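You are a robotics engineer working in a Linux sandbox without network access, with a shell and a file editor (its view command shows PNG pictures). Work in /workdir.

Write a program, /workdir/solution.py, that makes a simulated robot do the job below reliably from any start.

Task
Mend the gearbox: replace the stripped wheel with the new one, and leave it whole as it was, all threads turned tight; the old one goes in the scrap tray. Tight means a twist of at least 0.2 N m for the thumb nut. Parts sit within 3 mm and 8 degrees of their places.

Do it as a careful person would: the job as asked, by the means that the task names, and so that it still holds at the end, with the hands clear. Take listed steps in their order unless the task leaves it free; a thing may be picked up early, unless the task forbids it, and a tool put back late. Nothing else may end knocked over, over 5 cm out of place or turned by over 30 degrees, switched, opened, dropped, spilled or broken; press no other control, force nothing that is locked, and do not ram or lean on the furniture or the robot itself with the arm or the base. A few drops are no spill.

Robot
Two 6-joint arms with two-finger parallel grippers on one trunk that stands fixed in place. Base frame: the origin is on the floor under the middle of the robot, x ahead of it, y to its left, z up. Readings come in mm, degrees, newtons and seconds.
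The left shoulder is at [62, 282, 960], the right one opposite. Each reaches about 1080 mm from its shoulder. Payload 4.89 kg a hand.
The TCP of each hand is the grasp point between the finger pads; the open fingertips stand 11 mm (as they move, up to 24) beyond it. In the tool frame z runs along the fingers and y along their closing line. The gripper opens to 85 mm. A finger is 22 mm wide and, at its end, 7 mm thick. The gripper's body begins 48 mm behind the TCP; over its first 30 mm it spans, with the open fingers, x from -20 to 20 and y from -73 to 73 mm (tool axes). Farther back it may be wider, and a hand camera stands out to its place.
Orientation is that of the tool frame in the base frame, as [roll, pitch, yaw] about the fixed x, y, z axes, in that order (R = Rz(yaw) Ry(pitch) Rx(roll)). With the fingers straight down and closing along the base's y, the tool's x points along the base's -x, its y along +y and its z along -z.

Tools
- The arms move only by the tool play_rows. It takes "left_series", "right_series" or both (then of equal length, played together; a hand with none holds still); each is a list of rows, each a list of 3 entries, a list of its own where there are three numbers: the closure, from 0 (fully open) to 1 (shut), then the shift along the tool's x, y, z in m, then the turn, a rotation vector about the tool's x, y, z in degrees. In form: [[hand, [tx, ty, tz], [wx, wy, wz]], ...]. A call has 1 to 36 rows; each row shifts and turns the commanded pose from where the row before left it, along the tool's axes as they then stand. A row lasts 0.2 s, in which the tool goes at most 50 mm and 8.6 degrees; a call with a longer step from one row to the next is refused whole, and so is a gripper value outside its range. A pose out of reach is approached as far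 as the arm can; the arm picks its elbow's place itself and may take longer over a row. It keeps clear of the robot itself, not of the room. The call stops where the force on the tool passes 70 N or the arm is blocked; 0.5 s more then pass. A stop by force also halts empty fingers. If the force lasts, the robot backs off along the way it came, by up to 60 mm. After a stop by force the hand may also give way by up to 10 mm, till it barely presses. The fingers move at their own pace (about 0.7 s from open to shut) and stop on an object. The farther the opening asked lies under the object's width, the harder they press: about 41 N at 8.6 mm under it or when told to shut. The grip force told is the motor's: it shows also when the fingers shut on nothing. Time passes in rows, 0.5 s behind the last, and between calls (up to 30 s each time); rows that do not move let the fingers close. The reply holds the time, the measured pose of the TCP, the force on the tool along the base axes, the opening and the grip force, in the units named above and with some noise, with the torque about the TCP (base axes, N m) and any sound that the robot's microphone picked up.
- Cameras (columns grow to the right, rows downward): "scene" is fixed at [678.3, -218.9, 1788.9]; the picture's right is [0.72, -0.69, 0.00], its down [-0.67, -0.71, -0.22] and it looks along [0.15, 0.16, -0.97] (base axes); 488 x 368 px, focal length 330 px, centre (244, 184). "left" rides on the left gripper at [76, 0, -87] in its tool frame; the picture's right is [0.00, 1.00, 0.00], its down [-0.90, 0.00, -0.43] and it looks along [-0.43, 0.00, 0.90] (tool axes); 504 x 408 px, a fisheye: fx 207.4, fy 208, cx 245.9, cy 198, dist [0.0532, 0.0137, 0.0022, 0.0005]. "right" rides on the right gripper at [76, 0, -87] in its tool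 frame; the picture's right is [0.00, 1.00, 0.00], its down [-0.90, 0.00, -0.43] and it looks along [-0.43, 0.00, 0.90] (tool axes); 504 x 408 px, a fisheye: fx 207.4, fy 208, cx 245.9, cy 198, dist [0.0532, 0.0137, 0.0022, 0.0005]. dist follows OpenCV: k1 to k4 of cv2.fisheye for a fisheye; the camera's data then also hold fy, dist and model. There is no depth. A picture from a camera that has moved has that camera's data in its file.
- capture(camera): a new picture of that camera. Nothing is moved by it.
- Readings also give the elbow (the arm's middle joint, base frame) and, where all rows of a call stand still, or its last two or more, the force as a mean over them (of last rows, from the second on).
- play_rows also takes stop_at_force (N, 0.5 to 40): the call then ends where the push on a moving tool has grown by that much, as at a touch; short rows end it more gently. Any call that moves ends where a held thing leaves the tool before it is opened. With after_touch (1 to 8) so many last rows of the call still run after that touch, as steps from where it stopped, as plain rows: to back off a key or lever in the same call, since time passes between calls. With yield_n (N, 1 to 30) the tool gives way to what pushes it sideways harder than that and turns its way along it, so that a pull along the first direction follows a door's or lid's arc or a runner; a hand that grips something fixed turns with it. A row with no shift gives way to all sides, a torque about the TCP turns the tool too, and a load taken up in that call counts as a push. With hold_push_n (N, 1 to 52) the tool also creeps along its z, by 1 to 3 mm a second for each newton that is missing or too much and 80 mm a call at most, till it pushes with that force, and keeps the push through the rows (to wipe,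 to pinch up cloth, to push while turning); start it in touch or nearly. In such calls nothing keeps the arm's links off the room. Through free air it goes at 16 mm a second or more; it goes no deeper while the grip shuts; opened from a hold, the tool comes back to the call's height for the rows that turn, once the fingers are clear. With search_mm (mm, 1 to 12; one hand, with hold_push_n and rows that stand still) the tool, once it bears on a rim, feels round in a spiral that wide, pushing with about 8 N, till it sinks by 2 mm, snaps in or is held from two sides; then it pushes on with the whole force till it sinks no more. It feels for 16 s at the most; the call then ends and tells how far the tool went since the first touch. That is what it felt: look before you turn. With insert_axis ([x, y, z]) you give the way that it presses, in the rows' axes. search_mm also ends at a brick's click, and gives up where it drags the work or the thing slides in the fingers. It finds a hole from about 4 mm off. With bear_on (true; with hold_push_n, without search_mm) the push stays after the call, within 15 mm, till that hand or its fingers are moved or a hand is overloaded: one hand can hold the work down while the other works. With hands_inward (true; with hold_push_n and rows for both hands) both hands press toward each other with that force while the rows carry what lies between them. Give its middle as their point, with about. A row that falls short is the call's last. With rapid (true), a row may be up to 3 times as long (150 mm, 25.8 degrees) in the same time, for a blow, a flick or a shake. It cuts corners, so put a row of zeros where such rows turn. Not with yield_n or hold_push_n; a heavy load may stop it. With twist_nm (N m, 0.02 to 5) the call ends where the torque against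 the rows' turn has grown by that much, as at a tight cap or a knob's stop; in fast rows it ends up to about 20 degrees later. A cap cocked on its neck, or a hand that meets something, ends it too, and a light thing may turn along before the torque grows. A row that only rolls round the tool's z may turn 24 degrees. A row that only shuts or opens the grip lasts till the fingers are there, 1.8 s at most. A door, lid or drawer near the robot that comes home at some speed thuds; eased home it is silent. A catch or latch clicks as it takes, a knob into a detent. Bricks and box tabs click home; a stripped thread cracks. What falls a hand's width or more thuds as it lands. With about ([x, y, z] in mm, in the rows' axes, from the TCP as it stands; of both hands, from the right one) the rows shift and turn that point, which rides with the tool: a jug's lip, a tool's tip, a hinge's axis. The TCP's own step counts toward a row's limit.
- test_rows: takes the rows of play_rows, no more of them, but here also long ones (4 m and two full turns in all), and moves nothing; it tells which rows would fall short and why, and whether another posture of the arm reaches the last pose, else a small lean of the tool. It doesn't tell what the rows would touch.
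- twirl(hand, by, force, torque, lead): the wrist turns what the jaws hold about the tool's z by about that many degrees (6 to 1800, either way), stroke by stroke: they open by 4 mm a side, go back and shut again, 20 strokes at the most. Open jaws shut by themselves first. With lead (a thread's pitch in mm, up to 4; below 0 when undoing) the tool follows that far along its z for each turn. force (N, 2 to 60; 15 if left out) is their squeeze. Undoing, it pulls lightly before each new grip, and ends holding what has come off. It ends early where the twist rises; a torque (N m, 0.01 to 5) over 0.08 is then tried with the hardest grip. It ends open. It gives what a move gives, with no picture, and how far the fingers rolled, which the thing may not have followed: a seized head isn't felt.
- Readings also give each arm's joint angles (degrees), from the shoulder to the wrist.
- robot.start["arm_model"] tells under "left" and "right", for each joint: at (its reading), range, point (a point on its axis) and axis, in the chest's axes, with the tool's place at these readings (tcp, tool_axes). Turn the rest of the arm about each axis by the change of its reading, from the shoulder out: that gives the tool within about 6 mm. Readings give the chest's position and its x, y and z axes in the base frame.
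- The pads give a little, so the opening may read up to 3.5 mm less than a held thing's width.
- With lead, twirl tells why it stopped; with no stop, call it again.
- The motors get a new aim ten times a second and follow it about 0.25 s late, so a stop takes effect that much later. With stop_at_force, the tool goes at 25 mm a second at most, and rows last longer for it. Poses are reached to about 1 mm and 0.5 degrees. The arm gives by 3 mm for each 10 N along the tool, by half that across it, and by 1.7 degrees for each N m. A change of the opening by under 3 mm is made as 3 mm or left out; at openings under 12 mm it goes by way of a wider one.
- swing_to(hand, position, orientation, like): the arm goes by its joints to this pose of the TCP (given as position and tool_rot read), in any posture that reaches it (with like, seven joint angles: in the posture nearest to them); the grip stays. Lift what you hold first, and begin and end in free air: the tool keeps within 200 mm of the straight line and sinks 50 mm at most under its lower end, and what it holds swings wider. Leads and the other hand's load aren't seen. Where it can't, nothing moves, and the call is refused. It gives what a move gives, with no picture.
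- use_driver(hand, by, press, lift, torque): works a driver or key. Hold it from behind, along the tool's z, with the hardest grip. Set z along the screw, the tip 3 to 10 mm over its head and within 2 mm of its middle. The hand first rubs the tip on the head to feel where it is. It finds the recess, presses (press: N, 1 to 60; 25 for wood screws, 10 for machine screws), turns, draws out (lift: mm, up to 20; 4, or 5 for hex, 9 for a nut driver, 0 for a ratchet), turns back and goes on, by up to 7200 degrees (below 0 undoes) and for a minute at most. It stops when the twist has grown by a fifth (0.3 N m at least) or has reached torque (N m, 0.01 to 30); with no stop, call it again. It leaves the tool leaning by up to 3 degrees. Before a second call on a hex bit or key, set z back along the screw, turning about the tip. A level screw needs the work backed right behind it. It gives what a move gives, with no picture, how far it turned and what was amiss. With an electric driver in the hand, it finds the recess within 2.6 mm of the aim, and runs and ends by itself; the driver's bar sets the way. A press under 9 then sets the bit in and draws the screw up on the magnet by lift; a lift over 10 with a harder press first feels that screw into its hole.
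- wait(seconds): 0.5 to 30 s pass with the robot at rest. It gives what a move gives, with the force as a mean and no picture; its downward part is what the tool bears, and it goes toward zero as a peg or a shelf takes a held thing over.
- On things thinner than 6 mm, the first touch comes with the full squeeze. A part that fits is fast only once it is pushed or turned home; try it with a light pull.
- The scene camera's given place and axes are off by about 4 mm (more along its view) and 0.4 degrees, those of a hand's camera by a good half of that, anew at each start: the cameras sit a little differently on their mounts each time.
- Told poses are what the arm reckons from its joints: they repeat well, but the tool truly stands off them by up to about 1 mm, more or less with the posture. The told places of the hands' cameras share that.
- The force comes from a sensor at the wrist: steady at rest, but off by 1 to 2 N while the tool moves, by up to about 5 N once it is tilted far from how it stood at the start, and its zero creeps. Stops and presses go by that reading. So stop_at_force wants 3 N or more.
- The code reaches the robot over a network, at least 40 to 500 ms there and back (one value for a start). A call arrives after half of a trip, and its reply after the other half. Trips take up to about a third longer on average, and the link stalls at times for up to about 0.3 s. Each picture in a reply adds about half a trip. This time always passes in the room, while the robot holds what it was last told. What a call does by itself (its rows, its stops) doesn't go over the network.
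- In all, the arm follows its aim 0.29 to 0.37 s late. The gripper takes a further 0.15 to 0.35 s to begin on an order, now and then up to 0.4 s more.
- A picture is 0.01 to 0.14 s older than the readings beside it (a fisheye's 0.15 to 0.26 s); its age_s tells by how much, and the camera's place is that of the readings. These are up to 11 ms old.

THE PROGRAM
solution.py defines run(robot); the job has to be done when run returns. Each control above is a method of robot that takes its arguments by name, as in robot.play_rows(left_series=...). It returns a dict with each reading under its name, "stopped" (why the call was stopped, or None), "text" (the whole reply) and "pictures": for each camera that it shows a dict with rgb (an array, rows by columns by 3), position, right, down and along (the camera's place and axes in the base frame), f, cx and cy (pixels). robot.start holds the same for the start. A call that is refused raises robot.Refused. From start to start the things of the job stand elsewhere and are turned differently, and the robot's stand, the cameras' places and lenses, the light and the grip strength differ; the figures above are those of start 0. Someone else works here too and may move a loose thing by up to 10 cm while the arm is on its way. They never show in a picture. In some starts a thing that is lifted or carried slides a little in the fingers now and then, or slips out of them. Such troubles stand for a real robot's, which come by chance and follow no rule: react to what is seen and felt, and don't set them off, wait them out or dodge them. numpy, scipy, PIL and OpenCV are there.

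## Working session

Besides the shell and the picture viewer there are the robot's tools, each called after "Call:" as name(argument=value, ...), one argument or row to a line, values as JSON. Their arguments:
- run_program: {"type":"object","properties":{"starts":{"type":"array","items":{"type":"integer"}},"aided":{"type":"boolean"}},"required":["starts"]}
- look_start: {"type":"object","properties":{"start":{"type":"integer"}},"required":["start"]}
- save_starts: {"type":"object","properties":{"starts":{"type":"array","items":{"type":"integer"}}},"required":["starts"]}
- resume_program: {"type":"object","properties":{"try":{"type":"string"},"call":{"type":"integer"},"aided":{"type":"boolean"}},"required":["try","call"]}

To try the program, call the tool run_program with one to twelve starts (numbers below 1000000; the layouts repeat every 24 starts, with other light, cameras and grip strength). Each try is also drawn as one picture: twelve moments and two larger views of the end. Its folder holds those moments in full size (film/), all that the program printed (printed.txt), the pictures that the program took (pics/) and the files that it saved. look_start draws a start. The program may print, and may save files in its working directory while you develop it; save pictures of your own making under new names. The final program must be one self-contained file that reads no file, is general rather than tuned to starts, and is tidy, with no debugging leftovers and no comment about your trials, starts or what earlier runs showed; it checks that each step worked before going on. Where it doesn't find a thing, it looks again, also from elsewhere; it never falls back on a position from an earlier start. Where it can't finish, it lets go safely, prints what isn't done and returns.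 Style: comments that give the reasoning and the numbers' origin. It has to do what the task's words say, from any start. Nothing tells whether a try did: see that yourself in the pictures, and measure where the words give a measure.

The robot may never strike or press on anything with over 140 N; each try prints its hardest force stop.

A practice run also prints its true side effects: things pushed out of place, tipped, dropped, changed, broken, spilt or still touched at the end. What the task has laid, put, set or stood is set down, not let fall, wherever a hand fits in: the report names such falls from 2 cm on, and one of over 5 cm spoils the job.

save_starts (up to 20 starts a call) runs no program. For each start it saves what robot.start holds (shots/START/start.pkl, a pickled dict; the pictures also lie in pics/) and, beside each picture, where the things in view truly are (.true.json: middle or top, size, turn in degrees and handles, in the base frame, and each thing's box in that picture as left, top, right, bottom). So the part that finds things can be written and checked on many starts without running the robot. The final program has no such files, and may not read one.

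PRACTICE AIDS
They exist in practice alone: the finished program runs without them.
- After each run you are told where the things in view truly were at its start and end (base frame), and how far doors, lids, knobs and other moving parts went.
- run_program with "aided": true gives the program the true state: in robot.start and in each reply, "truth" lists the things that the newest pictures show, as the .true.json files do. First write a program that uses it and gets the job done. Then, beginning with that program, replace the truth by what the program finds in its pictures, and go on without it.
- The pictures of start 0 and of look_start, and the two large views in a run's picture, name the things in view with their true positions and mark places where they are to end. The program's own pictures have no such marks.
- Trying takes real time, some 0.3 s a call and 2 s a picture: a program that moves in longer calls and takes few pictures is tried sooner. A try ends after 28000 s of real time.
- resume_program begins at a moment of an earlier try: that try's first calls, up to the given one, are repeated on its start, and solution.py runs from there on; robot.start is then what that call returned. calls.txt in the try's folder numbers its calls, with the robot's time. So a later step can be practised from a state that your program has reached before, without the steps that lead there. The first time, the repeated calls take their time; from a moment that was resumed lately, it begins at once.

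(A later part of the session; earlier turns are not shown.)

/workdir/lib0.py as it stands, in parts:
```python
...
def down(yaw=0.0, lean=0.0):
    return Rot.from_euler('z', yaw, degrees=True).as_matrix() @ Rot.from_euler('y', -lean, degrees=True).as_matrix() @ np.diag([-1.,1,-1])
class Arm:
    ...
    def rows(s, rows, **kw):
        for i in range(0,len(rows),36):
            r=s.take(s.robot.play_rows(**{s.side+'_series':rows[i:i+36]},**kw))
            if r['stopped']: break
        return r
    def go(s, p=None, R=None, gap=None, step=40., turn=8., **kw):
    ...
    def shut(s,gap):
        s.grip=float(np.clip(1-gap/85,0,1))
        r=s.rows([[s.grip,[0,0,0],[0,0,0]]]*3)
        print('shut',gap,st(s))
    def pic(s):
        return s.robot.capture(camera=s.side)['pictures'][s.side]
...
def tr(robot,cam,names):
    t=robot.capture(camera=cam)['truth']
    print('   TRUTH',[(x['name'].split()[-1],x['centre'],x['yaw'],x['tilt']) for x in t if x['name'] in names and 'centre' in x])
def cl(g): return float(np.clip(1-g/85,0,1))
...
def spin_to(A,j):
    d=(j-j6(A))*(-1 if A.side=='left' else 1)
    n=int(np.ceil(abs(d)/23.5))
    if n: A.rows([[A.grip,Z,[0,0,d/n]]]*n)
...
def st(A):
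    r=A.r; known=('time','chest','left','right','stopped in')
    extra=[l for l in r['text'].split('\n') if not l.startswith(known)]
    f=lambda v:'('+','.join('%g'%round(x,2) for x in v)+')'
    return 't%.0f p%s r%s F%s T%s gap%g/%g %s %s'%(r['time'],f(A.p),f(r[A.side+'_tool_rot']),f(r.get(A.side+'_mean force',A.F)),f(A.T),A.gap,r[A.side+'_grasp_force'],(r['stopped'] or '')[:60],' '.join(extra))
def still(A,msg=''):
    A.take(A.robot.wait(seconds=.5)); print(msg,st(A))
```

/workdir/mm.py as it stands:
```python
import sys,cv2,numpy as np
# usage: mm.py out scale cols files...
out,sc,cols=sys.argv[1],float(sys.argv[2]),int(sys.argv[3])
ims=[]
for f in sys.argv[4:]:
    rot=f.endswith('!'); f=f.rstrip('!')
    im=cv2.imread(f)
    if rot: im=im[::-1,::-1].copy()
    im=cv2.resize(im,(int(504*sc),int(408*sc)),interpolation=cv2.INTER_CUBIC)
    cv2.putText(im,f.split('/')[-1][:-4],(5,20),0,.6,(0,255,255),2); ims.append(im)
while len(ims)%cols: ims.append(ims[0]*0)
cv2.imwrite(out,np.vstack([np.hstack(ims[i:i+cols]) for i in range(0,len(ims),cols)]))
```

```bash
cd /workdir; P=runs/007_start0/pics; sed -n 15,28p runs/007*/printed.txt | cut -c1-150; python3 mm.py v/a.png 1.5 2 $P/181_left.png $P/184_left.png $P/186_left.png $P/193_left.png; python3 mm.py v/b.png 1.5 2 $P/219_left.png $P/239_left.png $P/248_left.png $P/250_left.png
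```

```text
shut 20 t538 p(834.2,66,798.9) r(-179.9,0,179.8) F(0.07,-0.04,0.54) T(-0.01,0.06,-0.03) gap29.2/32.9  
go [834.2  66.  805.9] -> t540 p(833.8,66.1,805.8) r(-179.9,0,179.8) F(0,0.3,-0.5) T(-0.04,0,-0.04) gap29.2/33.6  
bush t541 p(833.9,66.1,805.7) r(-179.9,0,179.8) F(0.15,0.2,-0.71) T(-0.03,0.01,-0.03) gap29.2/33.6  
go [833.9  66.1 812.7] -> t543 p(833.7,66.2,812) r(-179.9,0,179.8) F(0.2,0.4,-0.6) T(-0.06,0.03,-0.03) gap29.2/33.5  
bush t544 p(833.7,66.2,811.9) r(-179.9,0,179.8) F(0.2,0.58,-0.66) T(-0.04,0.02,-0.03) gap29.2/32.7  
go [833.7  66.2 818.9] -> t545 p(834.1,66.1,819.1) r(-179.9,0,179.8) F(0.1,0.6,-0.5) T(-0.08,0.02,-0.03) gap29.2/33.1  
bush t546 p(834.1,66.1,818.9) r(-179.9,0,179.8) F(0.17,0.46,-0.57) T(-0.07,0.02,-0.03) gap29.2/33.6  
go [834.1  66.1 825.9] -> t548 p(833.6,66,825.7) r(-179.9,0,179.8) F(0.2,0.4,-0.6) T(-0.05,0.04,-0.03) gap29.2/33  
bush t549 p(833.6,66,825.5) r(-179.9,0,179.8) F(0.11,0.32,-0.52) T(-0.05,-0.01,-0.02) gap29.2/33.5  
   TRUTH [('housing', [841.0, 77.0, 765.0], -33.0, 0), ('shaft', [880.0, 83.0, 758.0], -33.0, 0), ('wheel', [888.0, 280.0, 763.0], -167.0, 0), ('bush'
go [700. 130. 755.] -> t555 p(699.6,129.1,772.2) r(180,0,179.8) F(0.1,0.5,0.9) T(-0.06,0.02,-0.01) gap29.2/32.9 stopped in row 7 (left hand): the forc
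shut 42 t557 p(699.5,129.1,772.2) r(-179.9,0,179.8) F(0.32,0.51,0.79) T(-0.07,0.08,-0.02) gap41.9/0.2  
shut 0 t568 p(834.1,65.3,797.1) r(179.8,0,179.9) F(0.34,0.49,0.22) T(-0.06,0.04,-0.02) gap22/40.7  
go [834.1  65.3 804.1] -> t569 p(833.9,65.5,803.5) r(179.8,-0.1,179.9) F(0.4,0.8,-0.6) T(-0.11,0.06,-0.03) gap22/40.4  
```

View /workdir/v/a.png

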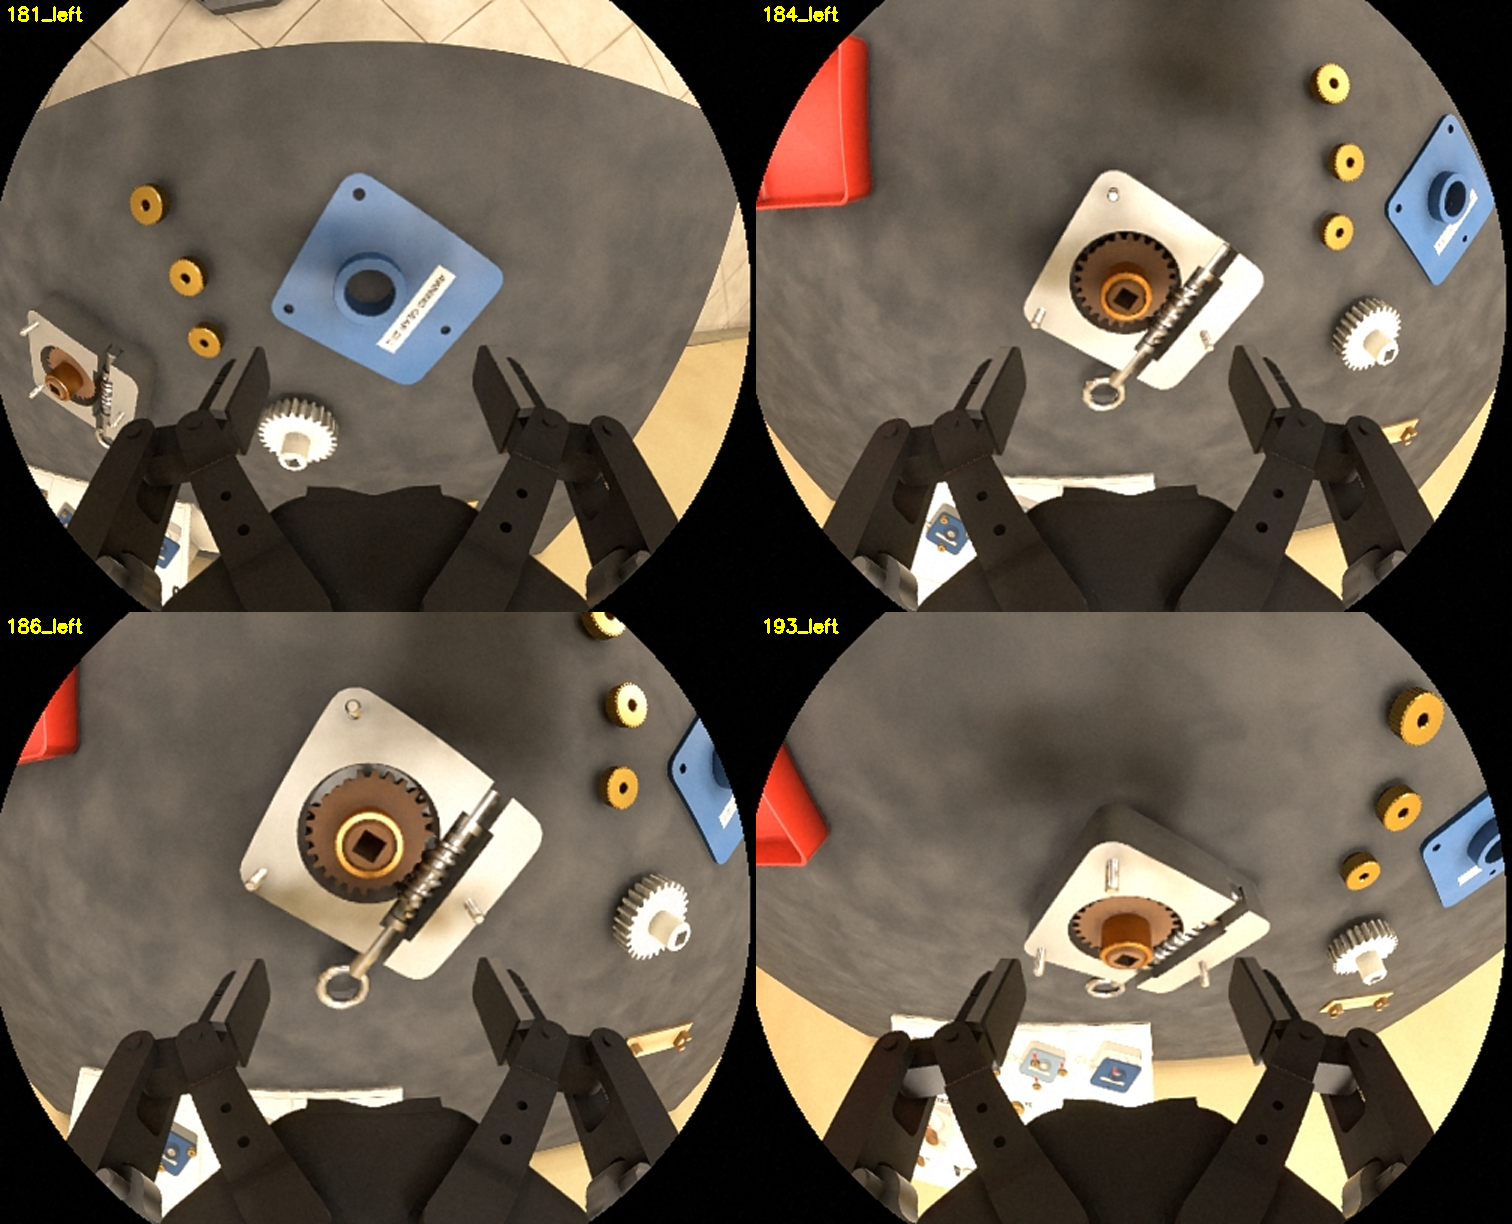

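View /workdir/v/b.png

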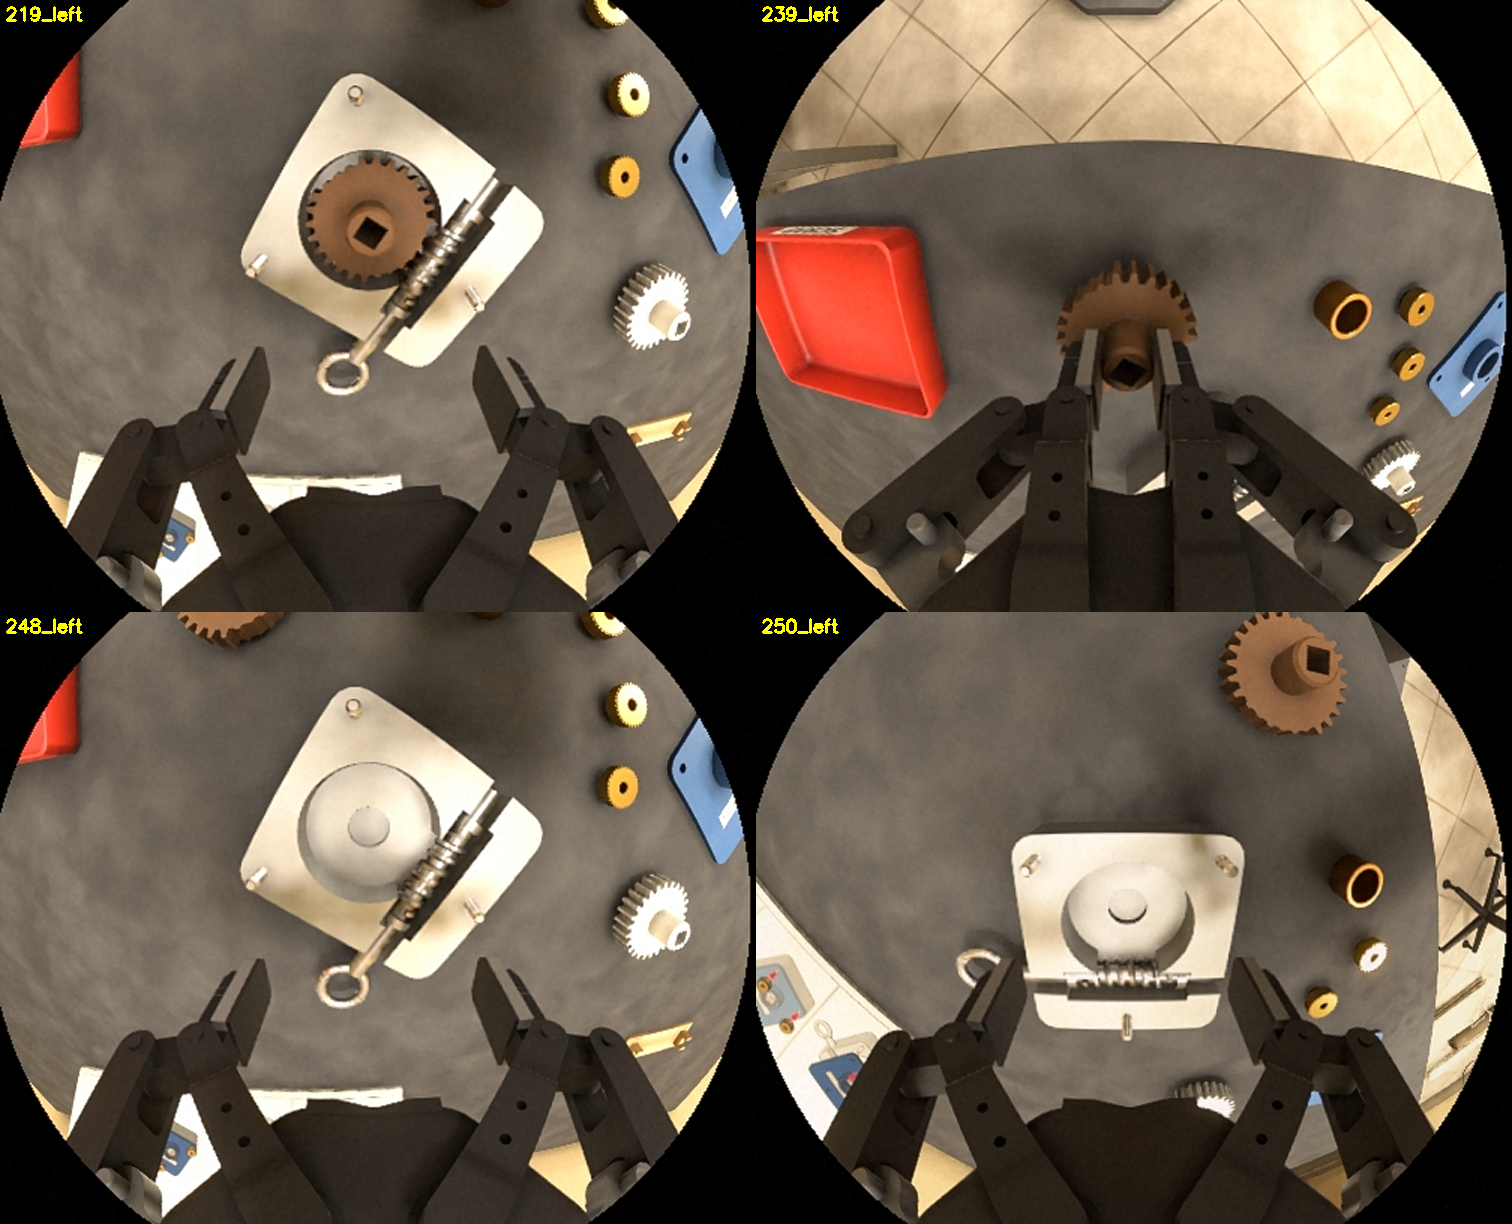

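```bash
cd /workdir; cat > vt.py <<'E'
import numpy as np, cv2, json
def load(f):
    d=json.load(open(f[:-4]+'.json'))
    for k in('position','right','down','along'): d[k]=np.array(d[k])
    d['rgb']=cv2.imread(f)[:,:,::-1].copy(); return d
def proj(c,P):
    q=(P-c['position'])@np.array([c['right'],c['down'],c['along']]).T
    if 'dist' in c:
        r=np.hypot(q[...,0],q[...,1])+1e-9; t=np.arctan2(r,q[...,2]); k=c['dist']; t2=t*t
        s=t*(1+t2*(k[0]+t2*(k[1]+t2*(k[2]+t2*k[3]))))/r
        return np.stack([c['cx']+c['f']*s*q[...,0],c['cy']+c['fy']*s*q[...,1]],-1)
    return np.stack([c['cx']+c['f']*q[...,0]/q[...,2],c['cy']+c['f']*q[...,1]/q[...,2]],-1)
def rect(c,xy,yaw,z,half,res,grid=10):
    n=int(2*half/res); g=(np.arange(n)-(n-1)/2)*res
    X,Y=np.meshgrid(g,-g); a=np.radians(yaw)
    P=np.stack([xy[0]+X*np.cos(a)-Y*np.sin(a),xy[1]+X*np.sin(a)+Y*np.cos(a),X*0+z],-1)
    uv=proj(c,P).astype(np.float32)
    im=cv2.remap(c['rgb'],uv[...,0],uv[...,1],cv2.INTER_CUBIC)[:,:,::-1].copy()
    if grid:
        for x in np.arange(-(half//grid)*grid,half+1,grid):
            for y in np.arange(-(half//grid)*grid,half+1,grid):
                cv2.circle(im,(int(round(x/res+(n-1)/2)),int(round(y/res+(n-1)/2))),3 if x==y==0 else 1,(0,255,0),-1)
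    return im
E
python3 - <<'E'
from vt import *
P='runs/007_start0/pics/'
A=[rect(load(P+'219_left.png'),(834,66),-33,766,50,1/6),rect(load(P+'248_left.png'),(834,66),-33,758,50,1/6),rect(load(P+'248_left.png'),(834,66),-33,748,50,1/6)]
B=[rect(load(P+'186_left.png'),(834,66),-33,772,80,4/15),rect(load(P+'181_left.png'),(760.6,339.6),-33,745,80,4/15),rect(load('runs/003_start0/pics/028_left.png'),(888,280),-167,764,50,1/6)]
cv2.imwrite('v/a.png',np.vstack([np.hstack(A),np.hstack(B)]))
E
```

```text
(no output)
```

View /workdir/v/a.png

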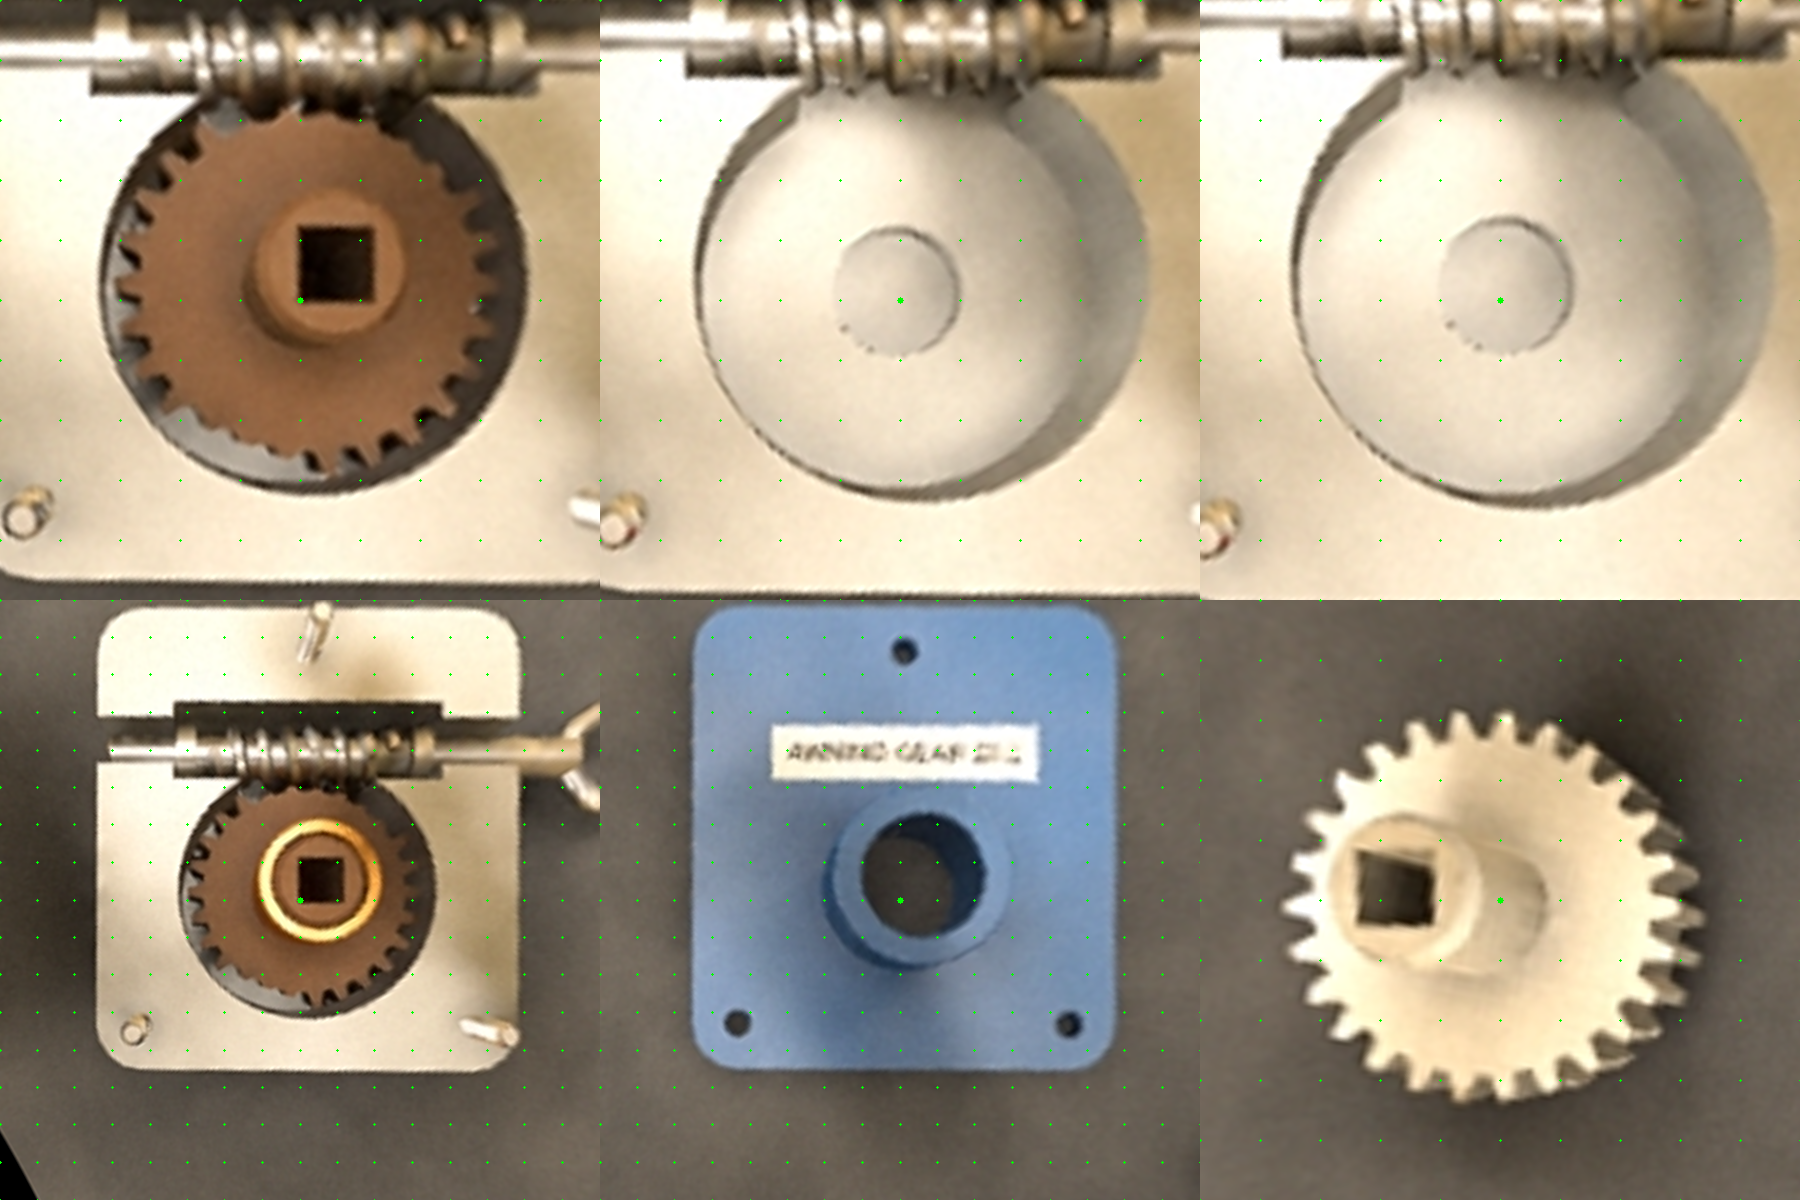

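```bash
cd /workdir; cat >> lib0.py <<'E'
def exact(A,p,R=None):
    R=A.R if R is None else R
    for i in range(3):
        A.go(p,R)
        if np.linalg.norm(A.p-p)<.35 and np.degrees(np.linalg.norm(Rot.from_matrix(A.R.T@R).as_rotvec()))<.2: break
def probe(A,p,R,zlow,msg,f=6):
    exact(A,np.array(p,float),R); p0=A.p.copy(); still0=A.F.copy()
    n=int(np.ceil((p[2]-zlow)/2))
    A.rows([[A.grip,(A.R.T@[0,0,-.002]).tolist(),Z]]*n,stop_at_force=f)
    print(msg,'from',np.round(p0[:2]-p[:2],1),st(A)[:95])
    A.go([A.p[0],A.p[1],p[2]],step=10)
E
cat > body.py <<'E'
def run(robot):
    L=Arm(robot,'left'); L.grip=0
    N=['gear housing','gear cover','bronze bush','worm shaft','new wheel']
    L.go([888,280,850],down(13),gap=36); exact(L,[888,280,830],down(13)); exact(L,[888,280,795],down(13)); L.shut(0)
    L.go([888,280,855]); L.go([834,66,855],down(-33)); L.pic(); tr(robot,'left',N)
    for dx,dy,a in [(0,0,0),(0,0,3.5),(0,0,7),(0,0,-3.5),(1,0,0),(-1,0,0),(0,1,0),(0,-1,0),(-2,0,0),(0,-2,0),(0,0,0)]:
        probe(L,[834+dx,66+dy,825],down(-33+a),790,'wheel %s'%((dx,dy,a),))
    tr(robot,'left',N)
    L.go([834,66,790],step=2,stop_at_force=6); L.shut(36); L.go([834,66,850],gap=42); tr(robot,'left',N)
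    exact(L,[699.4,129.1,830],down(0)); exact(L,[699.4,129.1,772],down(0)); L.shut(0); L.go([699.4,129.1,835]); L.go([834,66,835]); tr(robot,'left',N)
    for dx,dy in [(0,0),(1,0),(-1,0),(0,1),(0,-1),(2,0),(0,-2),(-3,0),(0,0)]:
        probe(L,[834+dx,66+dy,826],down(0),794,'bush %s'%((dx,dy),))
    L.go([834,66,790],step=2,stop_at_force=6); L.shut(42); L.go([834,66,850],gap=56); tr(robot,'left',N)
    exact(L,[760.4,339.8,830],down(0)); exact(L,[760.4,339.8,770],down(0)); L.shut(0); L.go([760.4,339.8,835]); L.go([834,66,835]); tr(robot,'left',N)
    for dx,dy,a in [(0,0,0),(1,0,0),(-1,0,0),(0,1,0),(0,-1,0),(2,0,0),(0,-2,0),(0,0,1),(0,0,-1),(0,0,2),(0,0,-2),(0,0,0)]:
        probe(L,[834+dx,66+dy,826],down(a),797,'cover %s'%((dx,dy,a),),f=8)
    L.go([834,66,797],step=2,stop_at_force=8); L.shut(56); L.go([834,66,850],gap=36); tr(robot,'left',N)
    exact(L,[699.9,199.6,830],down(0)); exact(L,[699.9,199.6,769],down(0)); L.shut(0); L.go([699.9,199.6,830]); L.go([777,61,830]); L.pic(); tr(robot,'left',['thumb nut','gear housing'])
    for dx,dy in [(0,0),(1,0),(-1,0),(0,1),(0,-1),(2,0),(-2,0),(0,2),(0,-2),(0,-3),(0,0)]:
        probe(L,[777+dx,60.7+dy,824],down(0),804,'nut %s'%((dx,dy),),f=5)
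    tr(robot,'left',['thumb nut','gear housing'])
E
cat lib0.py body.py > solution.py
```

```text
(no output)
```

Call:
resume_program(
  try="runs/007_start0",
  call=224,
  aided=true,
)

```text
start 0: the program ran to its end; ended at 957 s after 264 calls; force stops 0; side effects: gear nut0 is still touched; picture: runs/008_start0/film.png
truly, at the start (base frame, mm): gear housing middle [841.0, 78.0, 765.0], turned -33.0 degrees; worm shaft middle [880.0, 84.0, 758.0], turned -33.0 degrees; new wheel middle [888.0, 280.0, 763.0], turned -167.0 degrees; gear cover middle [841.0, 78.0, 781.0], turned -33.0 degrees; thumb nut middle [777.0, 61.0, 784.0], turned -33.0 degrees; thumb nut middle [851.0, 12.0, 784.0], turned -33.0 degrees; thumb nut middle [868.0, 119.0, 784.0], turned -33.0 degrees; stripped wheel middle [834.0, 66.0, 766.0], turned -33.0 degrees; scrap tray top [702.0, -194.0, 744.0], turned -96.0 degrees; scrap tray middle [702.0, -194.0, 755.0], turned -96.0 degrees
truly, at the end (base frame, mm): gear housing middle [838.0, 77.0, 765.0], turned -35.0 degrees; worm shaft middle [877.0, 82.0, 758.0], turned -34.0 degrees; new wheel middle [831.0, 65.0, 766.0], turned 144.0 degrees; bronze bush middle [831.0, 66.0, 777.0], turned -36.0 degrees; gear cover middle [839.0, 77.0, 781.0], turned -35.0 degrees; thumb nut middle [777.0, 61.0, 802.0], turned 146.0 degrees; thumb nut middle [750.0, 219.0, 747.0], turned -64.0 degrees; thumb nut middle [800.0, 220.0, 747.0], turned -82.0 degrees; stripped wheel middle [700.0, 0.0, 764.0], turned -33.0 degrees; scrap tray top [702.0, -194.0, 744.0], turned -96.0 degrees; scrap tray middle [702.0, -194.0, 755.0], turned -96.0 degrees; leaflet middle [1191.0, -104.0, 873.0], turned -85.0 degrees
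1.2) T(0.1,-0.01,0.01) gap43.2/39.7 stopped
cover (0, 0, 0) from [ 0.3 -0.4] t878 p(834.8,66,802.2) r(-180,0.2,179.7) F(-1.1,1.2,1.6) T(-0.16,0.13,0.07) gap43.2/40.8 stoppe
go [834.  66. 797.] -> t884 p(834.4,66.1,802.2) r(-180,0.2,179.7) F(-0.2,0.1,-0.1) T(-0.03,0.06,0.02) gap43.2/40.4 stopped in row 15 (left hand): the force on the tool changed 
shut 56 t885 p(834.4,66.1,802.2) r(-180,0.2,179.7) F(-0.07,0.11,0.46) T(0,-0.05,-0.01) gap56.9/0.1  
   TRUTH [('housing', [842.0, 77.0, 765.0], -34.0, 0), ('shaft', [881.0, 83.0, 758.0], -34.0, 0), ('wheel', [835.0, 66.0, 766.0], 145.0, 0), ('bush', [835.0, 66.0, 777.0], -35.0, 0), ('cover', [843.0, 77.0, 781.0], -34.0, 0)]
shut 0 t895 p(700.2,199.8,768.9) r(179.9,0.1,179.6) F(0.24,0.5,0.44) T(-0.05,0.03,-0.02) gap24.5/41.2  
   TRUTH [('housing', [842.0, 77.0, 765.0], -34.0, 0), ('nut', [776.0, 61.0, 808.0], 146.0, 0), ('nut', [750.0, 219.0, 747.0], -64.0, 0), ('nut', [800.0, 220.0, 747.0], -82.0, 0)]
nut (0, 0) from [0.2 0.5] t903 p(777.6,61.2,812.2) r(-179.8,-0.2,-179.9) F(0.3,0.2,1.8) T(-0.01,-0.02,-0.03) gap24.5/40.9
nut (1, 0) from [ 0.3 -0.6] t909 p(778.1,60.3,818.9) r(179.9,0.1,179.6) F(-0.3,0.3,0.8) T(-0.06,-0.05,-0.02) gap24.5/40.5 s
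nut (-1, 0) from [0.  0.1] t914 p(775.3,60.3,812.4) r(179.9,0.1,-179.9) F(0,0.2,0.8) T(-0.04,-0.03,-0.01) gap24.5/40.8 sto
nut (0, 1) from [-0.2  0.2] t920 p(777.1,61.9,819.1) r(-179.7,-0.2,179.6) F(-0.1,0.8,1.1) T(-0.11,-0.01,0) gap24.5/40.5 sto
nut (0, -1) from [ 0.2 -0.7] t925 p(777.4,59,819.2) r(179.9,0.1,-179.9) F(-0.1,0.5,1.1) T(-0.07,-0.04,-0.01) gap24.5/41.6 st
nut (2, 0) from [-0.4 -0.1] t930 p(778.9,60.4,819.1) r(179.9,0.1,-179.9) F(0.5,0.6,0.5) T(-0.09,0.04,-0.02) gap24.5/40.6 st
nut (-2, 0) from [0.3 0. ] t936 p(774.9,60.5,812.4) r(179.9,0,179.6) F(-0.5,0.4,2) T(-0.07,0.03,0) gap24.5/41.2 stopped in
nut (0, 2) from [0.3 0. ] t940 p(777.5,62.6,819.2) r(179.9,0.1,-179.9) F(-0.1,0.6,1) T(-0.09,0.01,-0.02) gap24.5/40.8 sto
nut (0, -2) from [-0.1  0.6] t946 p(776.8,59.1,819.3) r(179.9,0.1,-179.9) F(-0.6,-0.1,1.3) T(0.01,-0.04,-0.02) gap24.5/40.5 
nut (0, -3) from [-0.3  0. ] t951 p(776.9,57.9,819.3) r(179.9,0.1,-179.9) F(0.4,0.6,1.1) T(-0.09,0.01,-0.01) gap24.5/40.9 st
nut (0, 0) from [0.4 0.6] t956 p(777.4,61.5,819.3) r(-179.7,-0.3,-179.9) F(0,0.3,0.9) T(-0.04,-0.02,-0.01) gap24.5/41.4 s
   TRUTH [('housing', [838.0, 77.0, 765.0], -35.0, 0), ('nut', [777.0, 61.0, 802.0], 146.0, 1), ('nut', [750.0, 219.0, 747.0], -64.0, 0), ('nut', [800.0, 220.0, 747.0], -82.0, 0)]
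```

```bash
cd /workdir; tail -1 runs/008*/calls.txt; grep -v '^go' runs/008*/printed.txt | sed 's/\.0,/,/g' | cut -c1-230 | head -30
```

```text
488 957.3 s capture
shut 0 t608 p(887.5,280.5,795.1) r(-179.9,-0.2,-167.2) F(0.28,0.41,0.26) T(0,0.06,-0.03) gap22/40.3  
   TRUTH [('housing', [841, 77, 765.0], -33, 0), ('shaft', [880, 83, 758.0], -33, 0), ('wheel', [835, 66, 822.0], 147, 0), ('bush', [699, 129, 750.0], -33, 0), ('cover', [768, 351, 750.0], -33, 0)]
wheel (0, 0, 0) from [0. 0.] t618 p(834,66.2,797.7) r(179.9,-0.1,147.2) F(0.2,0.5,1.7) T(-0.08,0.09,-0.02) gap22/40.6 stoppe
wheel (0, 0, 3.5) from [0.1 0.2] t626 p(833.9,66.2,801.4) r(-179.7,0.2,150.7) F(-0.7,0.3,1) T(0.04,0.03,-0.01) gap22/40.4 stoppe
wheel (0, 0, 7) from [-0.3  0.2] t634 p(833.6,65.9,797.9) r(-179.7,-0.2,153.6) F(0.1,0.7,1.2) T(-0.08,0.02,-0.01) gap22/40.4 sto
wheel (0, 0, -3.5) from [ 0.2 -0.9] t642 p(834,65.3,801.4) r(179.9,-0.1,143.4) F(-0.6,1.1,0.9) T(-0.05,0.09,-0.02) gap22/40.7 stopp
wheel (1, 0, 0) from [ 0.1 -0.9] t650 p(835.3,65,803.1) r(-180,0.5,146.8) F(0,0.4,1.1) T(-0.06,0.01,-0.01) gap22/40.4 stopped in
wheel (-1, 0, 0) from [1.2 0. ] t658 p(834.1,66.1,797.7) r(179.9,-0.1,146.8) F(0.3,0.1,1) T(-0.02,0.06,-0.01) gap22/40.7 stoppe
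wheel (0, 1, 0) from [ 0.6 -0.1] t666 p(834.1,66.1,801) r(179.8,-0.2,146.9) F(-0.4,-0.2,-0.9) T(-0.12,0.07,-0.03) gap22/40.4 sto
wheel (0, -1, 0) from [0.2 0.3] t673 p(833.9,65.6,801.4) r(179.9,0.2,146.9) F(-1.4,1,0.3) T(-0.02,-0.01,-0.02) gap22/41 stopped
wheel (-2, 0, 0) from [-0.5  0.3] t681 p(832.4,66.1,801.4) r(-179.6,0.2,147.4) F(0.3,0.2,-0.8) T(-0.03,0.05,-0.02) gap22/40.8 sto
wheel (0, -2, 0) from [ 0.  -0.2] t689 p(833.6,64.8,802) r(-179.7,-0.4,146.9) F(-0.7,1.3,0.8) T(-0.03,0.09,-0.01) gap22/40.2 stop
wheel (0, 0, 0) from [0.1 0.8] t696 p(833.8,66.3,801.4) r(-179.6,0.1,146.9) F(-0.7,0.6,0.6) T(-0.09,0.07,-0.01) gap22/40.7 sto
   TRUTH [('housing', [840, 77, 765.0], -34, 0), ('shaft', [880, 83, 758.0], -34, 0), ('wheel', [834, 65, 794.0], 147, 0), ('bush', [699, 129, 750.0], -33, 0), ('cover', [768, 351, 750.0], -33, 0)]
shut 36 t704 p(834,66.1,801.8) r(-179.6,0.1,146.9) F(0.26,0.36,0.62) T(-0.04,0.08,-0.01) gap36.7/0  
   TRUTH [('housing', [840, 77, 765.0], -34, 0), ('shaft', [880, 83, 758.0], -34, 0), ('wheel', [832, 66, 766.0], 147, 0), ('bush', [699, 129, 750.0], -33, 0), ('cover', [768, 351, 750.0], -33, 0)]
shut 0 t714 p(699.3,130.2,772.2) r(179.9,0.1,180) F(0.1,0.43,0.69) T(-0.08,0.04,-0.02) gap28.8/40.7  
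   TRUTH [('housing', [840, 77, 765.0], -34, 0), ('shaft', [880, 83, 758.0], -34, 0), ('wheel', [832, 66, 766.0], 147, 0), ('bush', [834, 65, 814.0], -33, 0), ('cover', [768, 351, 750.0], -33, 0)]
bush (0, 0) from [0.  0.7] t721 p(833.6,66.1,819.7) r(179.9,0,-180) F(0,0.4,-0.1) T(-0.08,0.1,-0.03) gap28.8/40.8 stopped 
bush (1, 0) from [0.1 0.3] t727 p(835,66,798.7) r(179.9,0.1,-180) F(-0.1,0.4,-0.4) T(-0.09,0.02,-0.01) gap28.8/41.2 stoppe
bush (-1, 0) from [0.3 0.1] t735 p(833.4,66.1,798.7) r(179.9,0.1,180) F(0.6,-0.2,0.7) T(-0.03,-0.03,-0.02) gap28.8/40.7 sto
bush (0, 1) from [-0.8  0. ] t743 p(833.7,66.7,798.6) r(179.9,0.1,-180) F(0.6,0.1,1.2) T(-0.08,0.05,0) gap28.8/41.3 stopped 
bush (0, -1) from [ 0.  -0.2] t750 p(834.4,64.9,798.7) r(179.9,0.1,-180) F(0,0.3,1.6) T(-0.04,0.03,0) gap28.8/41.3 stopped in
bush (2, 0) from [ 0.1 -0.1] t755 p(835.2,65.9,819.6) r(179.9,0,-180) F(-0.1,0.7,-0.1) T(-0.07,0.04,-0.02) gap28.8/40.8 stop
bush (0, -2) from [-0.7 -0.5] t762 p(834,64.5,798.8) r(179.7,0.1,180) F(0.6,1,1) T(0,-0.01,0) gap28.8/40.9 stopped in row 16 
bush (-3, 0) from [-0.3  0.1] t768 p(831.1,66.1,821.6) r(-179.9,-0.3,180) F(-0.2,0.4,0.9) T(-0.05,-0.01,-0.02) gap28.8/40.8 s
bush (0, 0) from [0.3 0.4] t776 p(834.4,66.4,798.8) r(-179.9,-0.3,180) F(0,0.2,1.2) T(-0.05,0.01,-0.01) gap28.8/41 stopped
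shut 42 t783 p(834.5,66.3,798.6) r(-179.9,-0.3,180) F(0.29,0.29,0.82) T(-0.09,0.09,0) gap41.9/0.1  
   TRUTH [('housing', [842, 77, 765.0], -33, 0), ('shaft', [881, 83, 758.0], -33, 0), ('wheel', [835, 66, 766.0], 145, 0), ('bush', [835, 66, 777.0], -34, 0), ('cover', [768, 351, 750.0], -33, 0)]
shut 0 t794 p(759.8,340.1,770.1) r(179.6,0,-180) F(0.23,0.63,0.77) T(-0.35,0.03,-0.09) gap43.2/40.9  
```

```bash
cd /workdir; grep -e '^cover' -e TRUTH runs/008*/printed.txt | sed 's/\.0,/,/g' | cut -c1-130 | sed -n 6,18p; grep -A1 -e '^wheel (0, 0, 0)' runs/008*/printed.txt | cut -c1-100 | head -3
```

```text
   TRUTH [('housing', [842, 77, 765.0], -33, 0), ('shaft', [881, 83, 758.0], -33, 0), ('wheel', [835, 66, 766.0], 145, 0), ('bush'
cover (0, 0, 0) from [-0.2 -0.9] t804 p(834.5,65.1,802.4) r(179.7,0.2,-179.9) F(-0.5,0.8,2) T(0.14,0.09,0.01) gap43.2/40.3 stopp
cover (1, 0, 0) from [0.5 0.5] t810 p(834.8,65.8,818.8) r(179.8,0.1,-179.9) F(-1.2,-0.5,0) T(-0.02,0.05,0.02) gap43.2/40.4 sto
cover (-1, 0, 0) from [ 0.2 -0.3] t818 p(833.3,65.7,802.3) r(179.8,0.1,-179.9) F(0.1,1.1,0.9) T(-0.18,0.15,-0.02) gap43.2/40.7 st
cover (0, 1, 0) from [0.2 0.5] t826 p(833.9,66.7,802.3) r(179.9,0.4,-179.8) F(-1.1,0,1.3) T(-0.23,-0.04,-0.1) gap43.2/40.9 sto
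cover (0, -1, 0) from [ 0.5 -0.6] t832 p(834.2,64.9,817.8) r(179.8,0,-179.8) F(-0.5,0.5,-1.9) T(-0.04,0.08,0.01) gap43.2/40.6 sto
cover (2, 0, 0) from [-0.1 -1. ] t838 p(835.4,65.5,819.4) r(179.7,0,179.8) F(-1.5,0.5,1) T(0.06,0.01,0.07) gap43.2/40.6 stopped 
cover (0, -2, 0) from [ 0.2 -0.7] t844 p(834.3,63.6,819.9) r(179.8,0.6,179.6) F(0.1,0.8,0.5) T(-0.05,-0.04,-0.04) gap43.2/40.9 st
cover (0, 0, 1) from [0.2 0.2] t851 p(834.3,65.8,802.3) r(180,0.2,-179.2) F(0,0,0.8) T(-0.1,0.1,-0.04) gap43.2/41 stopped in r
cover (0, 0, -1) from [-0.3  0.1] t859 p(833.9,66,802.3) r(179.9,-0.2,179) F(-0.8,0,0.8) T(-0.01,-0.05,0.08) gap43.2/41.1 stopped
cover (0, 0, 2) from [1.  0.2] t865 p(835,66.2,819.9) r(-179.5,0.1,-178) F(0.1,0.5,1.1) T(-0.14,0.09,-0.03) gap43.2/40.8 stopp
cover (0, 0, -2) from [ 0.3 -0.6] t871 p(834.4,65.5,819.7) r(179.8,0.5,178) F(0.1,0.1,1.2) T(0.1,-0.01,0.01) gap43.2/39.7 stopped
cover (0, 0, 0) from [ 0.3 -0.4] t878 p(834.8,66,802.2) r(-180,0.2,179.7) F(-1.1,1.2,1.6) T(-0.16,0.13,0.07) gap43.2/40.8 stoppe
wheel (0, 0, 0) from [0. 0.] t618 p(834,66.2,797.7) r(179.9,-0.1,147.2) F(0.2,0.5,1.7) T(-0.08,0.09,
wheel (0, 0, 3.5) from [0.1 0.2] t626 p(833.9,66.2,801.4) r(-179.7,0.2,150.7) F(-0.7,0.3,1) T(0.04,0
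--
```

```bash
cd /workdir; cat > body.py <<'E'
def run(robot):
    L=Arm(robot,'left'); L.grip=1
    L.go([774,61.7,860],down(0)); still(L)
    p0=L.p.copy(); c=np.zeros(3); R=down(0)
    def step(d,n=1,hold=0):
        nonlocal c
        c=c+d; L.rows([[1,(R.T@d/1000/n).tolist(),Z]]*n+[[1,Z,Z]]*hold)
        e=Rot.from_matrix(L.R@R.T).as_rotvec()*57.3
        return '%s>%s'%(np.round(d,1)[np.abs(d)>0],np.round(L.p-p0-c,1))
    for ax in range(3):
        out=[]
        for k,v in enumerate([.4]*5+[-.4]*6+[.4]*1):
            d=np.zeros(3); d[ax]=v; out.append(step(d))
        print('axis',ax,' '.join(out))
    print('z',' '.join(step(np.array([0,0,v]),2) for v in [-5,-5,-5,-5,5,5,5,5,-5,-5,-5,-5]))
    print('still',' '.join(step(np.zeros(3),3) for v in range(4)))
    exact(L,[773.6,61.7,823],down(0)); L.go([773.6,61.7,805],step=2,stop_at_force=4)
    L.shut(34); tr(robot,'left',['thumb nut','gear housing']); z=L.p[2]-3
    L.go([L.p[0],L.p[1],z]); spin_to(L,165)
    for i in range(9):
        n=14
        r=L.rows([[cl(19),Z,Z],[cl(19),[0,0,.001],Z]]+[[cl(19),[0,0,.91/n/1000],[0,0,23.4]]]*n+[[cl(19),Z,Z]]*2,twist_nm=.08); print('in',st(L))
        tr(robot,'left',['thumb nut'])
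        if r['stopped']: break
        z-=.91
        L.shut(34); spin_to(L,165); L.go([L.p[0],L.p[1],z])
    L.shut(34); spin_to(L,100); still(L); L.shut(0)
    for i in range(16):
        L.rows([[1,Z,[0,0,2]]]*2+[[1,Z,Z]]*3); print('tight',st(L))
        if i%3==2: tr(robot,'left',['thumb nut','gear housing'])
E
cat lib0.py body.py > solution.py
```

```text
(no output)
```

Call:
resume_program(
  try="runs/008_start0",
  call=488,
  aided=true,
)

```text
start 0: the program ran to its end; ended at 1134 s after 119 calls; force stops 0; side effects: gear nut0 is still touched; picture: runs/009_start0/film.png
truly, at the start (base frame, mm): gear housing middle [841.0, 78.0, 765.0], turned -33.0 degrees; worm shaft middle [880.0, 84.0, 758.0], turned -33.0 degrees; new wheel middle [888.0, 280.0, 763.0], turned -167.0 degrees; gear cover middle [841.0, 78.0, 781.0], turned -33.0 degrees; thumb nut middle [777.0, 61.0, 784.0], turned -33.0 degrees; thumb nut middle [851.0, 12.0, 784.0], turned -33.0 degrees; thumb nut middle [868.0, 119.0, 784.0], turned -33.0 degrees; stripped wheel middle [834.0, 66.0, 766.0], turned -33.0 degrees; scrap tray top [702.0, -194.0, 744.0], turned -96.0 degrees; scrap tray middle [702.0, -194.0, 755.0], turned -96.0 degrees
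truly, at the end (base frame, mm): gear housing middle [840.0, 57.0, 765.0], turned -53.0 degrees; worm shaft middle [879.0, 49.0, 758.0], turned -53.0 degrees; new wheel middle [829.0, 48.0, 766.0], turned 126.0 degrees; gear cover middle [841.0, 56.0, 781.0], turned -53.0 degrees; thumb nut middle [774.0, 62.0, 784.0], turned 99.0 degrees; thumb nut middle [750.0, 219.0, 747.0], turned -64.0 degrees; thumb nut middle [800.0, 220.0, 747.0], turned -82.0 degrees; stripped wheel middle [700.0, 0.0, 764.0], turned -33.0 degrees; scrap tray top [702.0, -194.0, 744.0], turned -96.0 degrees; scrap tray middle [702.0, -194.0, 755.0], turned -96.0 degrees; leaflet middle [1191.0, -104.0, 873.0], turned -85.0 degrees
.7) F(-0.07,0.31,0.47) T(-0.06,0.05,0.08) gap24.5/40.9  
tight t1109 p(773,61.7,802.3) r(-180,0,-104.8) F(-0.33,0.48,0.89) T(-0.01,0.14,0.1) gap24.5/40.6  
tight t1111 p(772.7,62,802.3) r(-180,0.1,-108.8) F(-1.09,1.39,0.9) T(-0.13,-0.29,0.09) gap24.5/40.1  
   TRUTH [('housing', [837.0, 77.0, 765.0], -35.0, 0), ('nut', [773.0, 62.0, 784.0], 127.0, 0), ('nut', [750.0, 219.0, 747.0], -64.0, 0), ('nut', [800.0, 220.0, 747.0], -82.0, 0)]
tight t1113 p(772.8,62.2,802.3) r(179.9,0.2,-112.6) F(-0.81,1.5,0.9) T(-0.17,-0.09,0.17) gap24.5/41  
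tight t1115 p(773.3,62.7,802.1) r(179.9,0.3,-116.7) F(-0.27,1.92,0.77) T(-0.02,0.12,0.11) gap24.5/40.6  
tight t1116 p(773.3,62.5,802.1) r(179.8,0.1,-120.4) F(-0.71,1.95,0.87) T(0.08,0.19,0.11) gap24.5/40.8  
   TRUTH [('housing', [838.0, 74.0, 765.0], -38.0, 0), ('nut', [773.0, 62.0, 784.0], 118.0, 0), ('nut', [750.0, 219.0, 747.0], -64.0, 0), ('nut', [800.0, 220.0, 747.0], -82.0, 0)]
tight t1118 p(773.7,62.7,802.1) r(179.9,0.2,-124.7) F(-0.95,2.91,1.13) T(-0.09,-0.22,0.16) gap24.5/41.2  
tight t1120 p(772.9,62.3,802.1) r(179.8,-0.1,-128.5) F(-0.17,3.11,0.67) T(0.01,-0.14,0.17) gap24.8/40.1  
tight t1122 p(773.5,61.8,802.2) r(179.8,0,-132.8) F(-0.59,2.32,0.99) T(0.02,0.12,0.15) gap24.8/40.6  
   TRUTH [('housing', [840.0, 64.0, 765.0], -47.0, 0), ('nut', [774.0, 62.0, 784.0], 109.0, 0), ('nut', [750.0, 219.0, 747.0], -64.0, 0), ('nut', [800.0, 220.0, 747.0], -82.0, 0)]
tight t1124 p(773.1,62,802.2) r(179.8,0.2,-136.4) F(0.78,2.87,0.73) T(-0.05,-0.13,0.14) gap24.8/40.9  
tight t1125 p(773.5,62,802.2) r(179.8,-0.2,-140.5) F(-1.26,3.23,0.94) T(-0.09,-0.14,0.17) gap24.8/40.6  
tight t1127 p(773.2,62.1,802.2) r(179.8,-0.1,-144.7) F(0.55,2.9,1.17) T(-0.06,-0.07,0.15) gap24.8/41.2  
   TRUTH [('housing', [840.0, 58.0, 765.0], -53.0, 0), ('nut', [774.0, 63.0, 784.0], 101.0, 0), ('nut', [750.0, 219.0, 747.0], -64.0, 0), ('nut', [800.0, 220.0, 747.0], -82.0, 0)]
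tight t1129 p(773.5,62.1,802.2) r(179.8,0,-148.9) F(-1.67,3.29,1.23) T(0,0.08,0.2) gap24.8/40.7  
tight t1131 p(773,61.8,802.2) r(179.9,0.1,-152.8) F(0.86,2.4,0.56) T(-0.07,-0.09,0.1) gap24.8/40.8  
tight t1132 p(772.7,61.6,802.3) r(179.9,0,-156.8) F(-0.62,1.08,0.49) T(-0.08,0.03,0.12) gap24.5/40.3  
   TRUTH [('housing', [840.0, 57.0, 765.0], -53.0, 0), ('nut', [773.0, 62.0, 784.0], 100.0, 0), ('nut', [750.0, 219.0, 747.0], -64.0, 0), ('nut', [800.0, 220.0, 747.0], -82.0, 0)]
tight t1134 p(773.2,62,802) r(179.9,0.1,-160.7) F(-0.77,1.29,0.33) T(-0.15,-0.11,0.17) gap24.5/41.4
```

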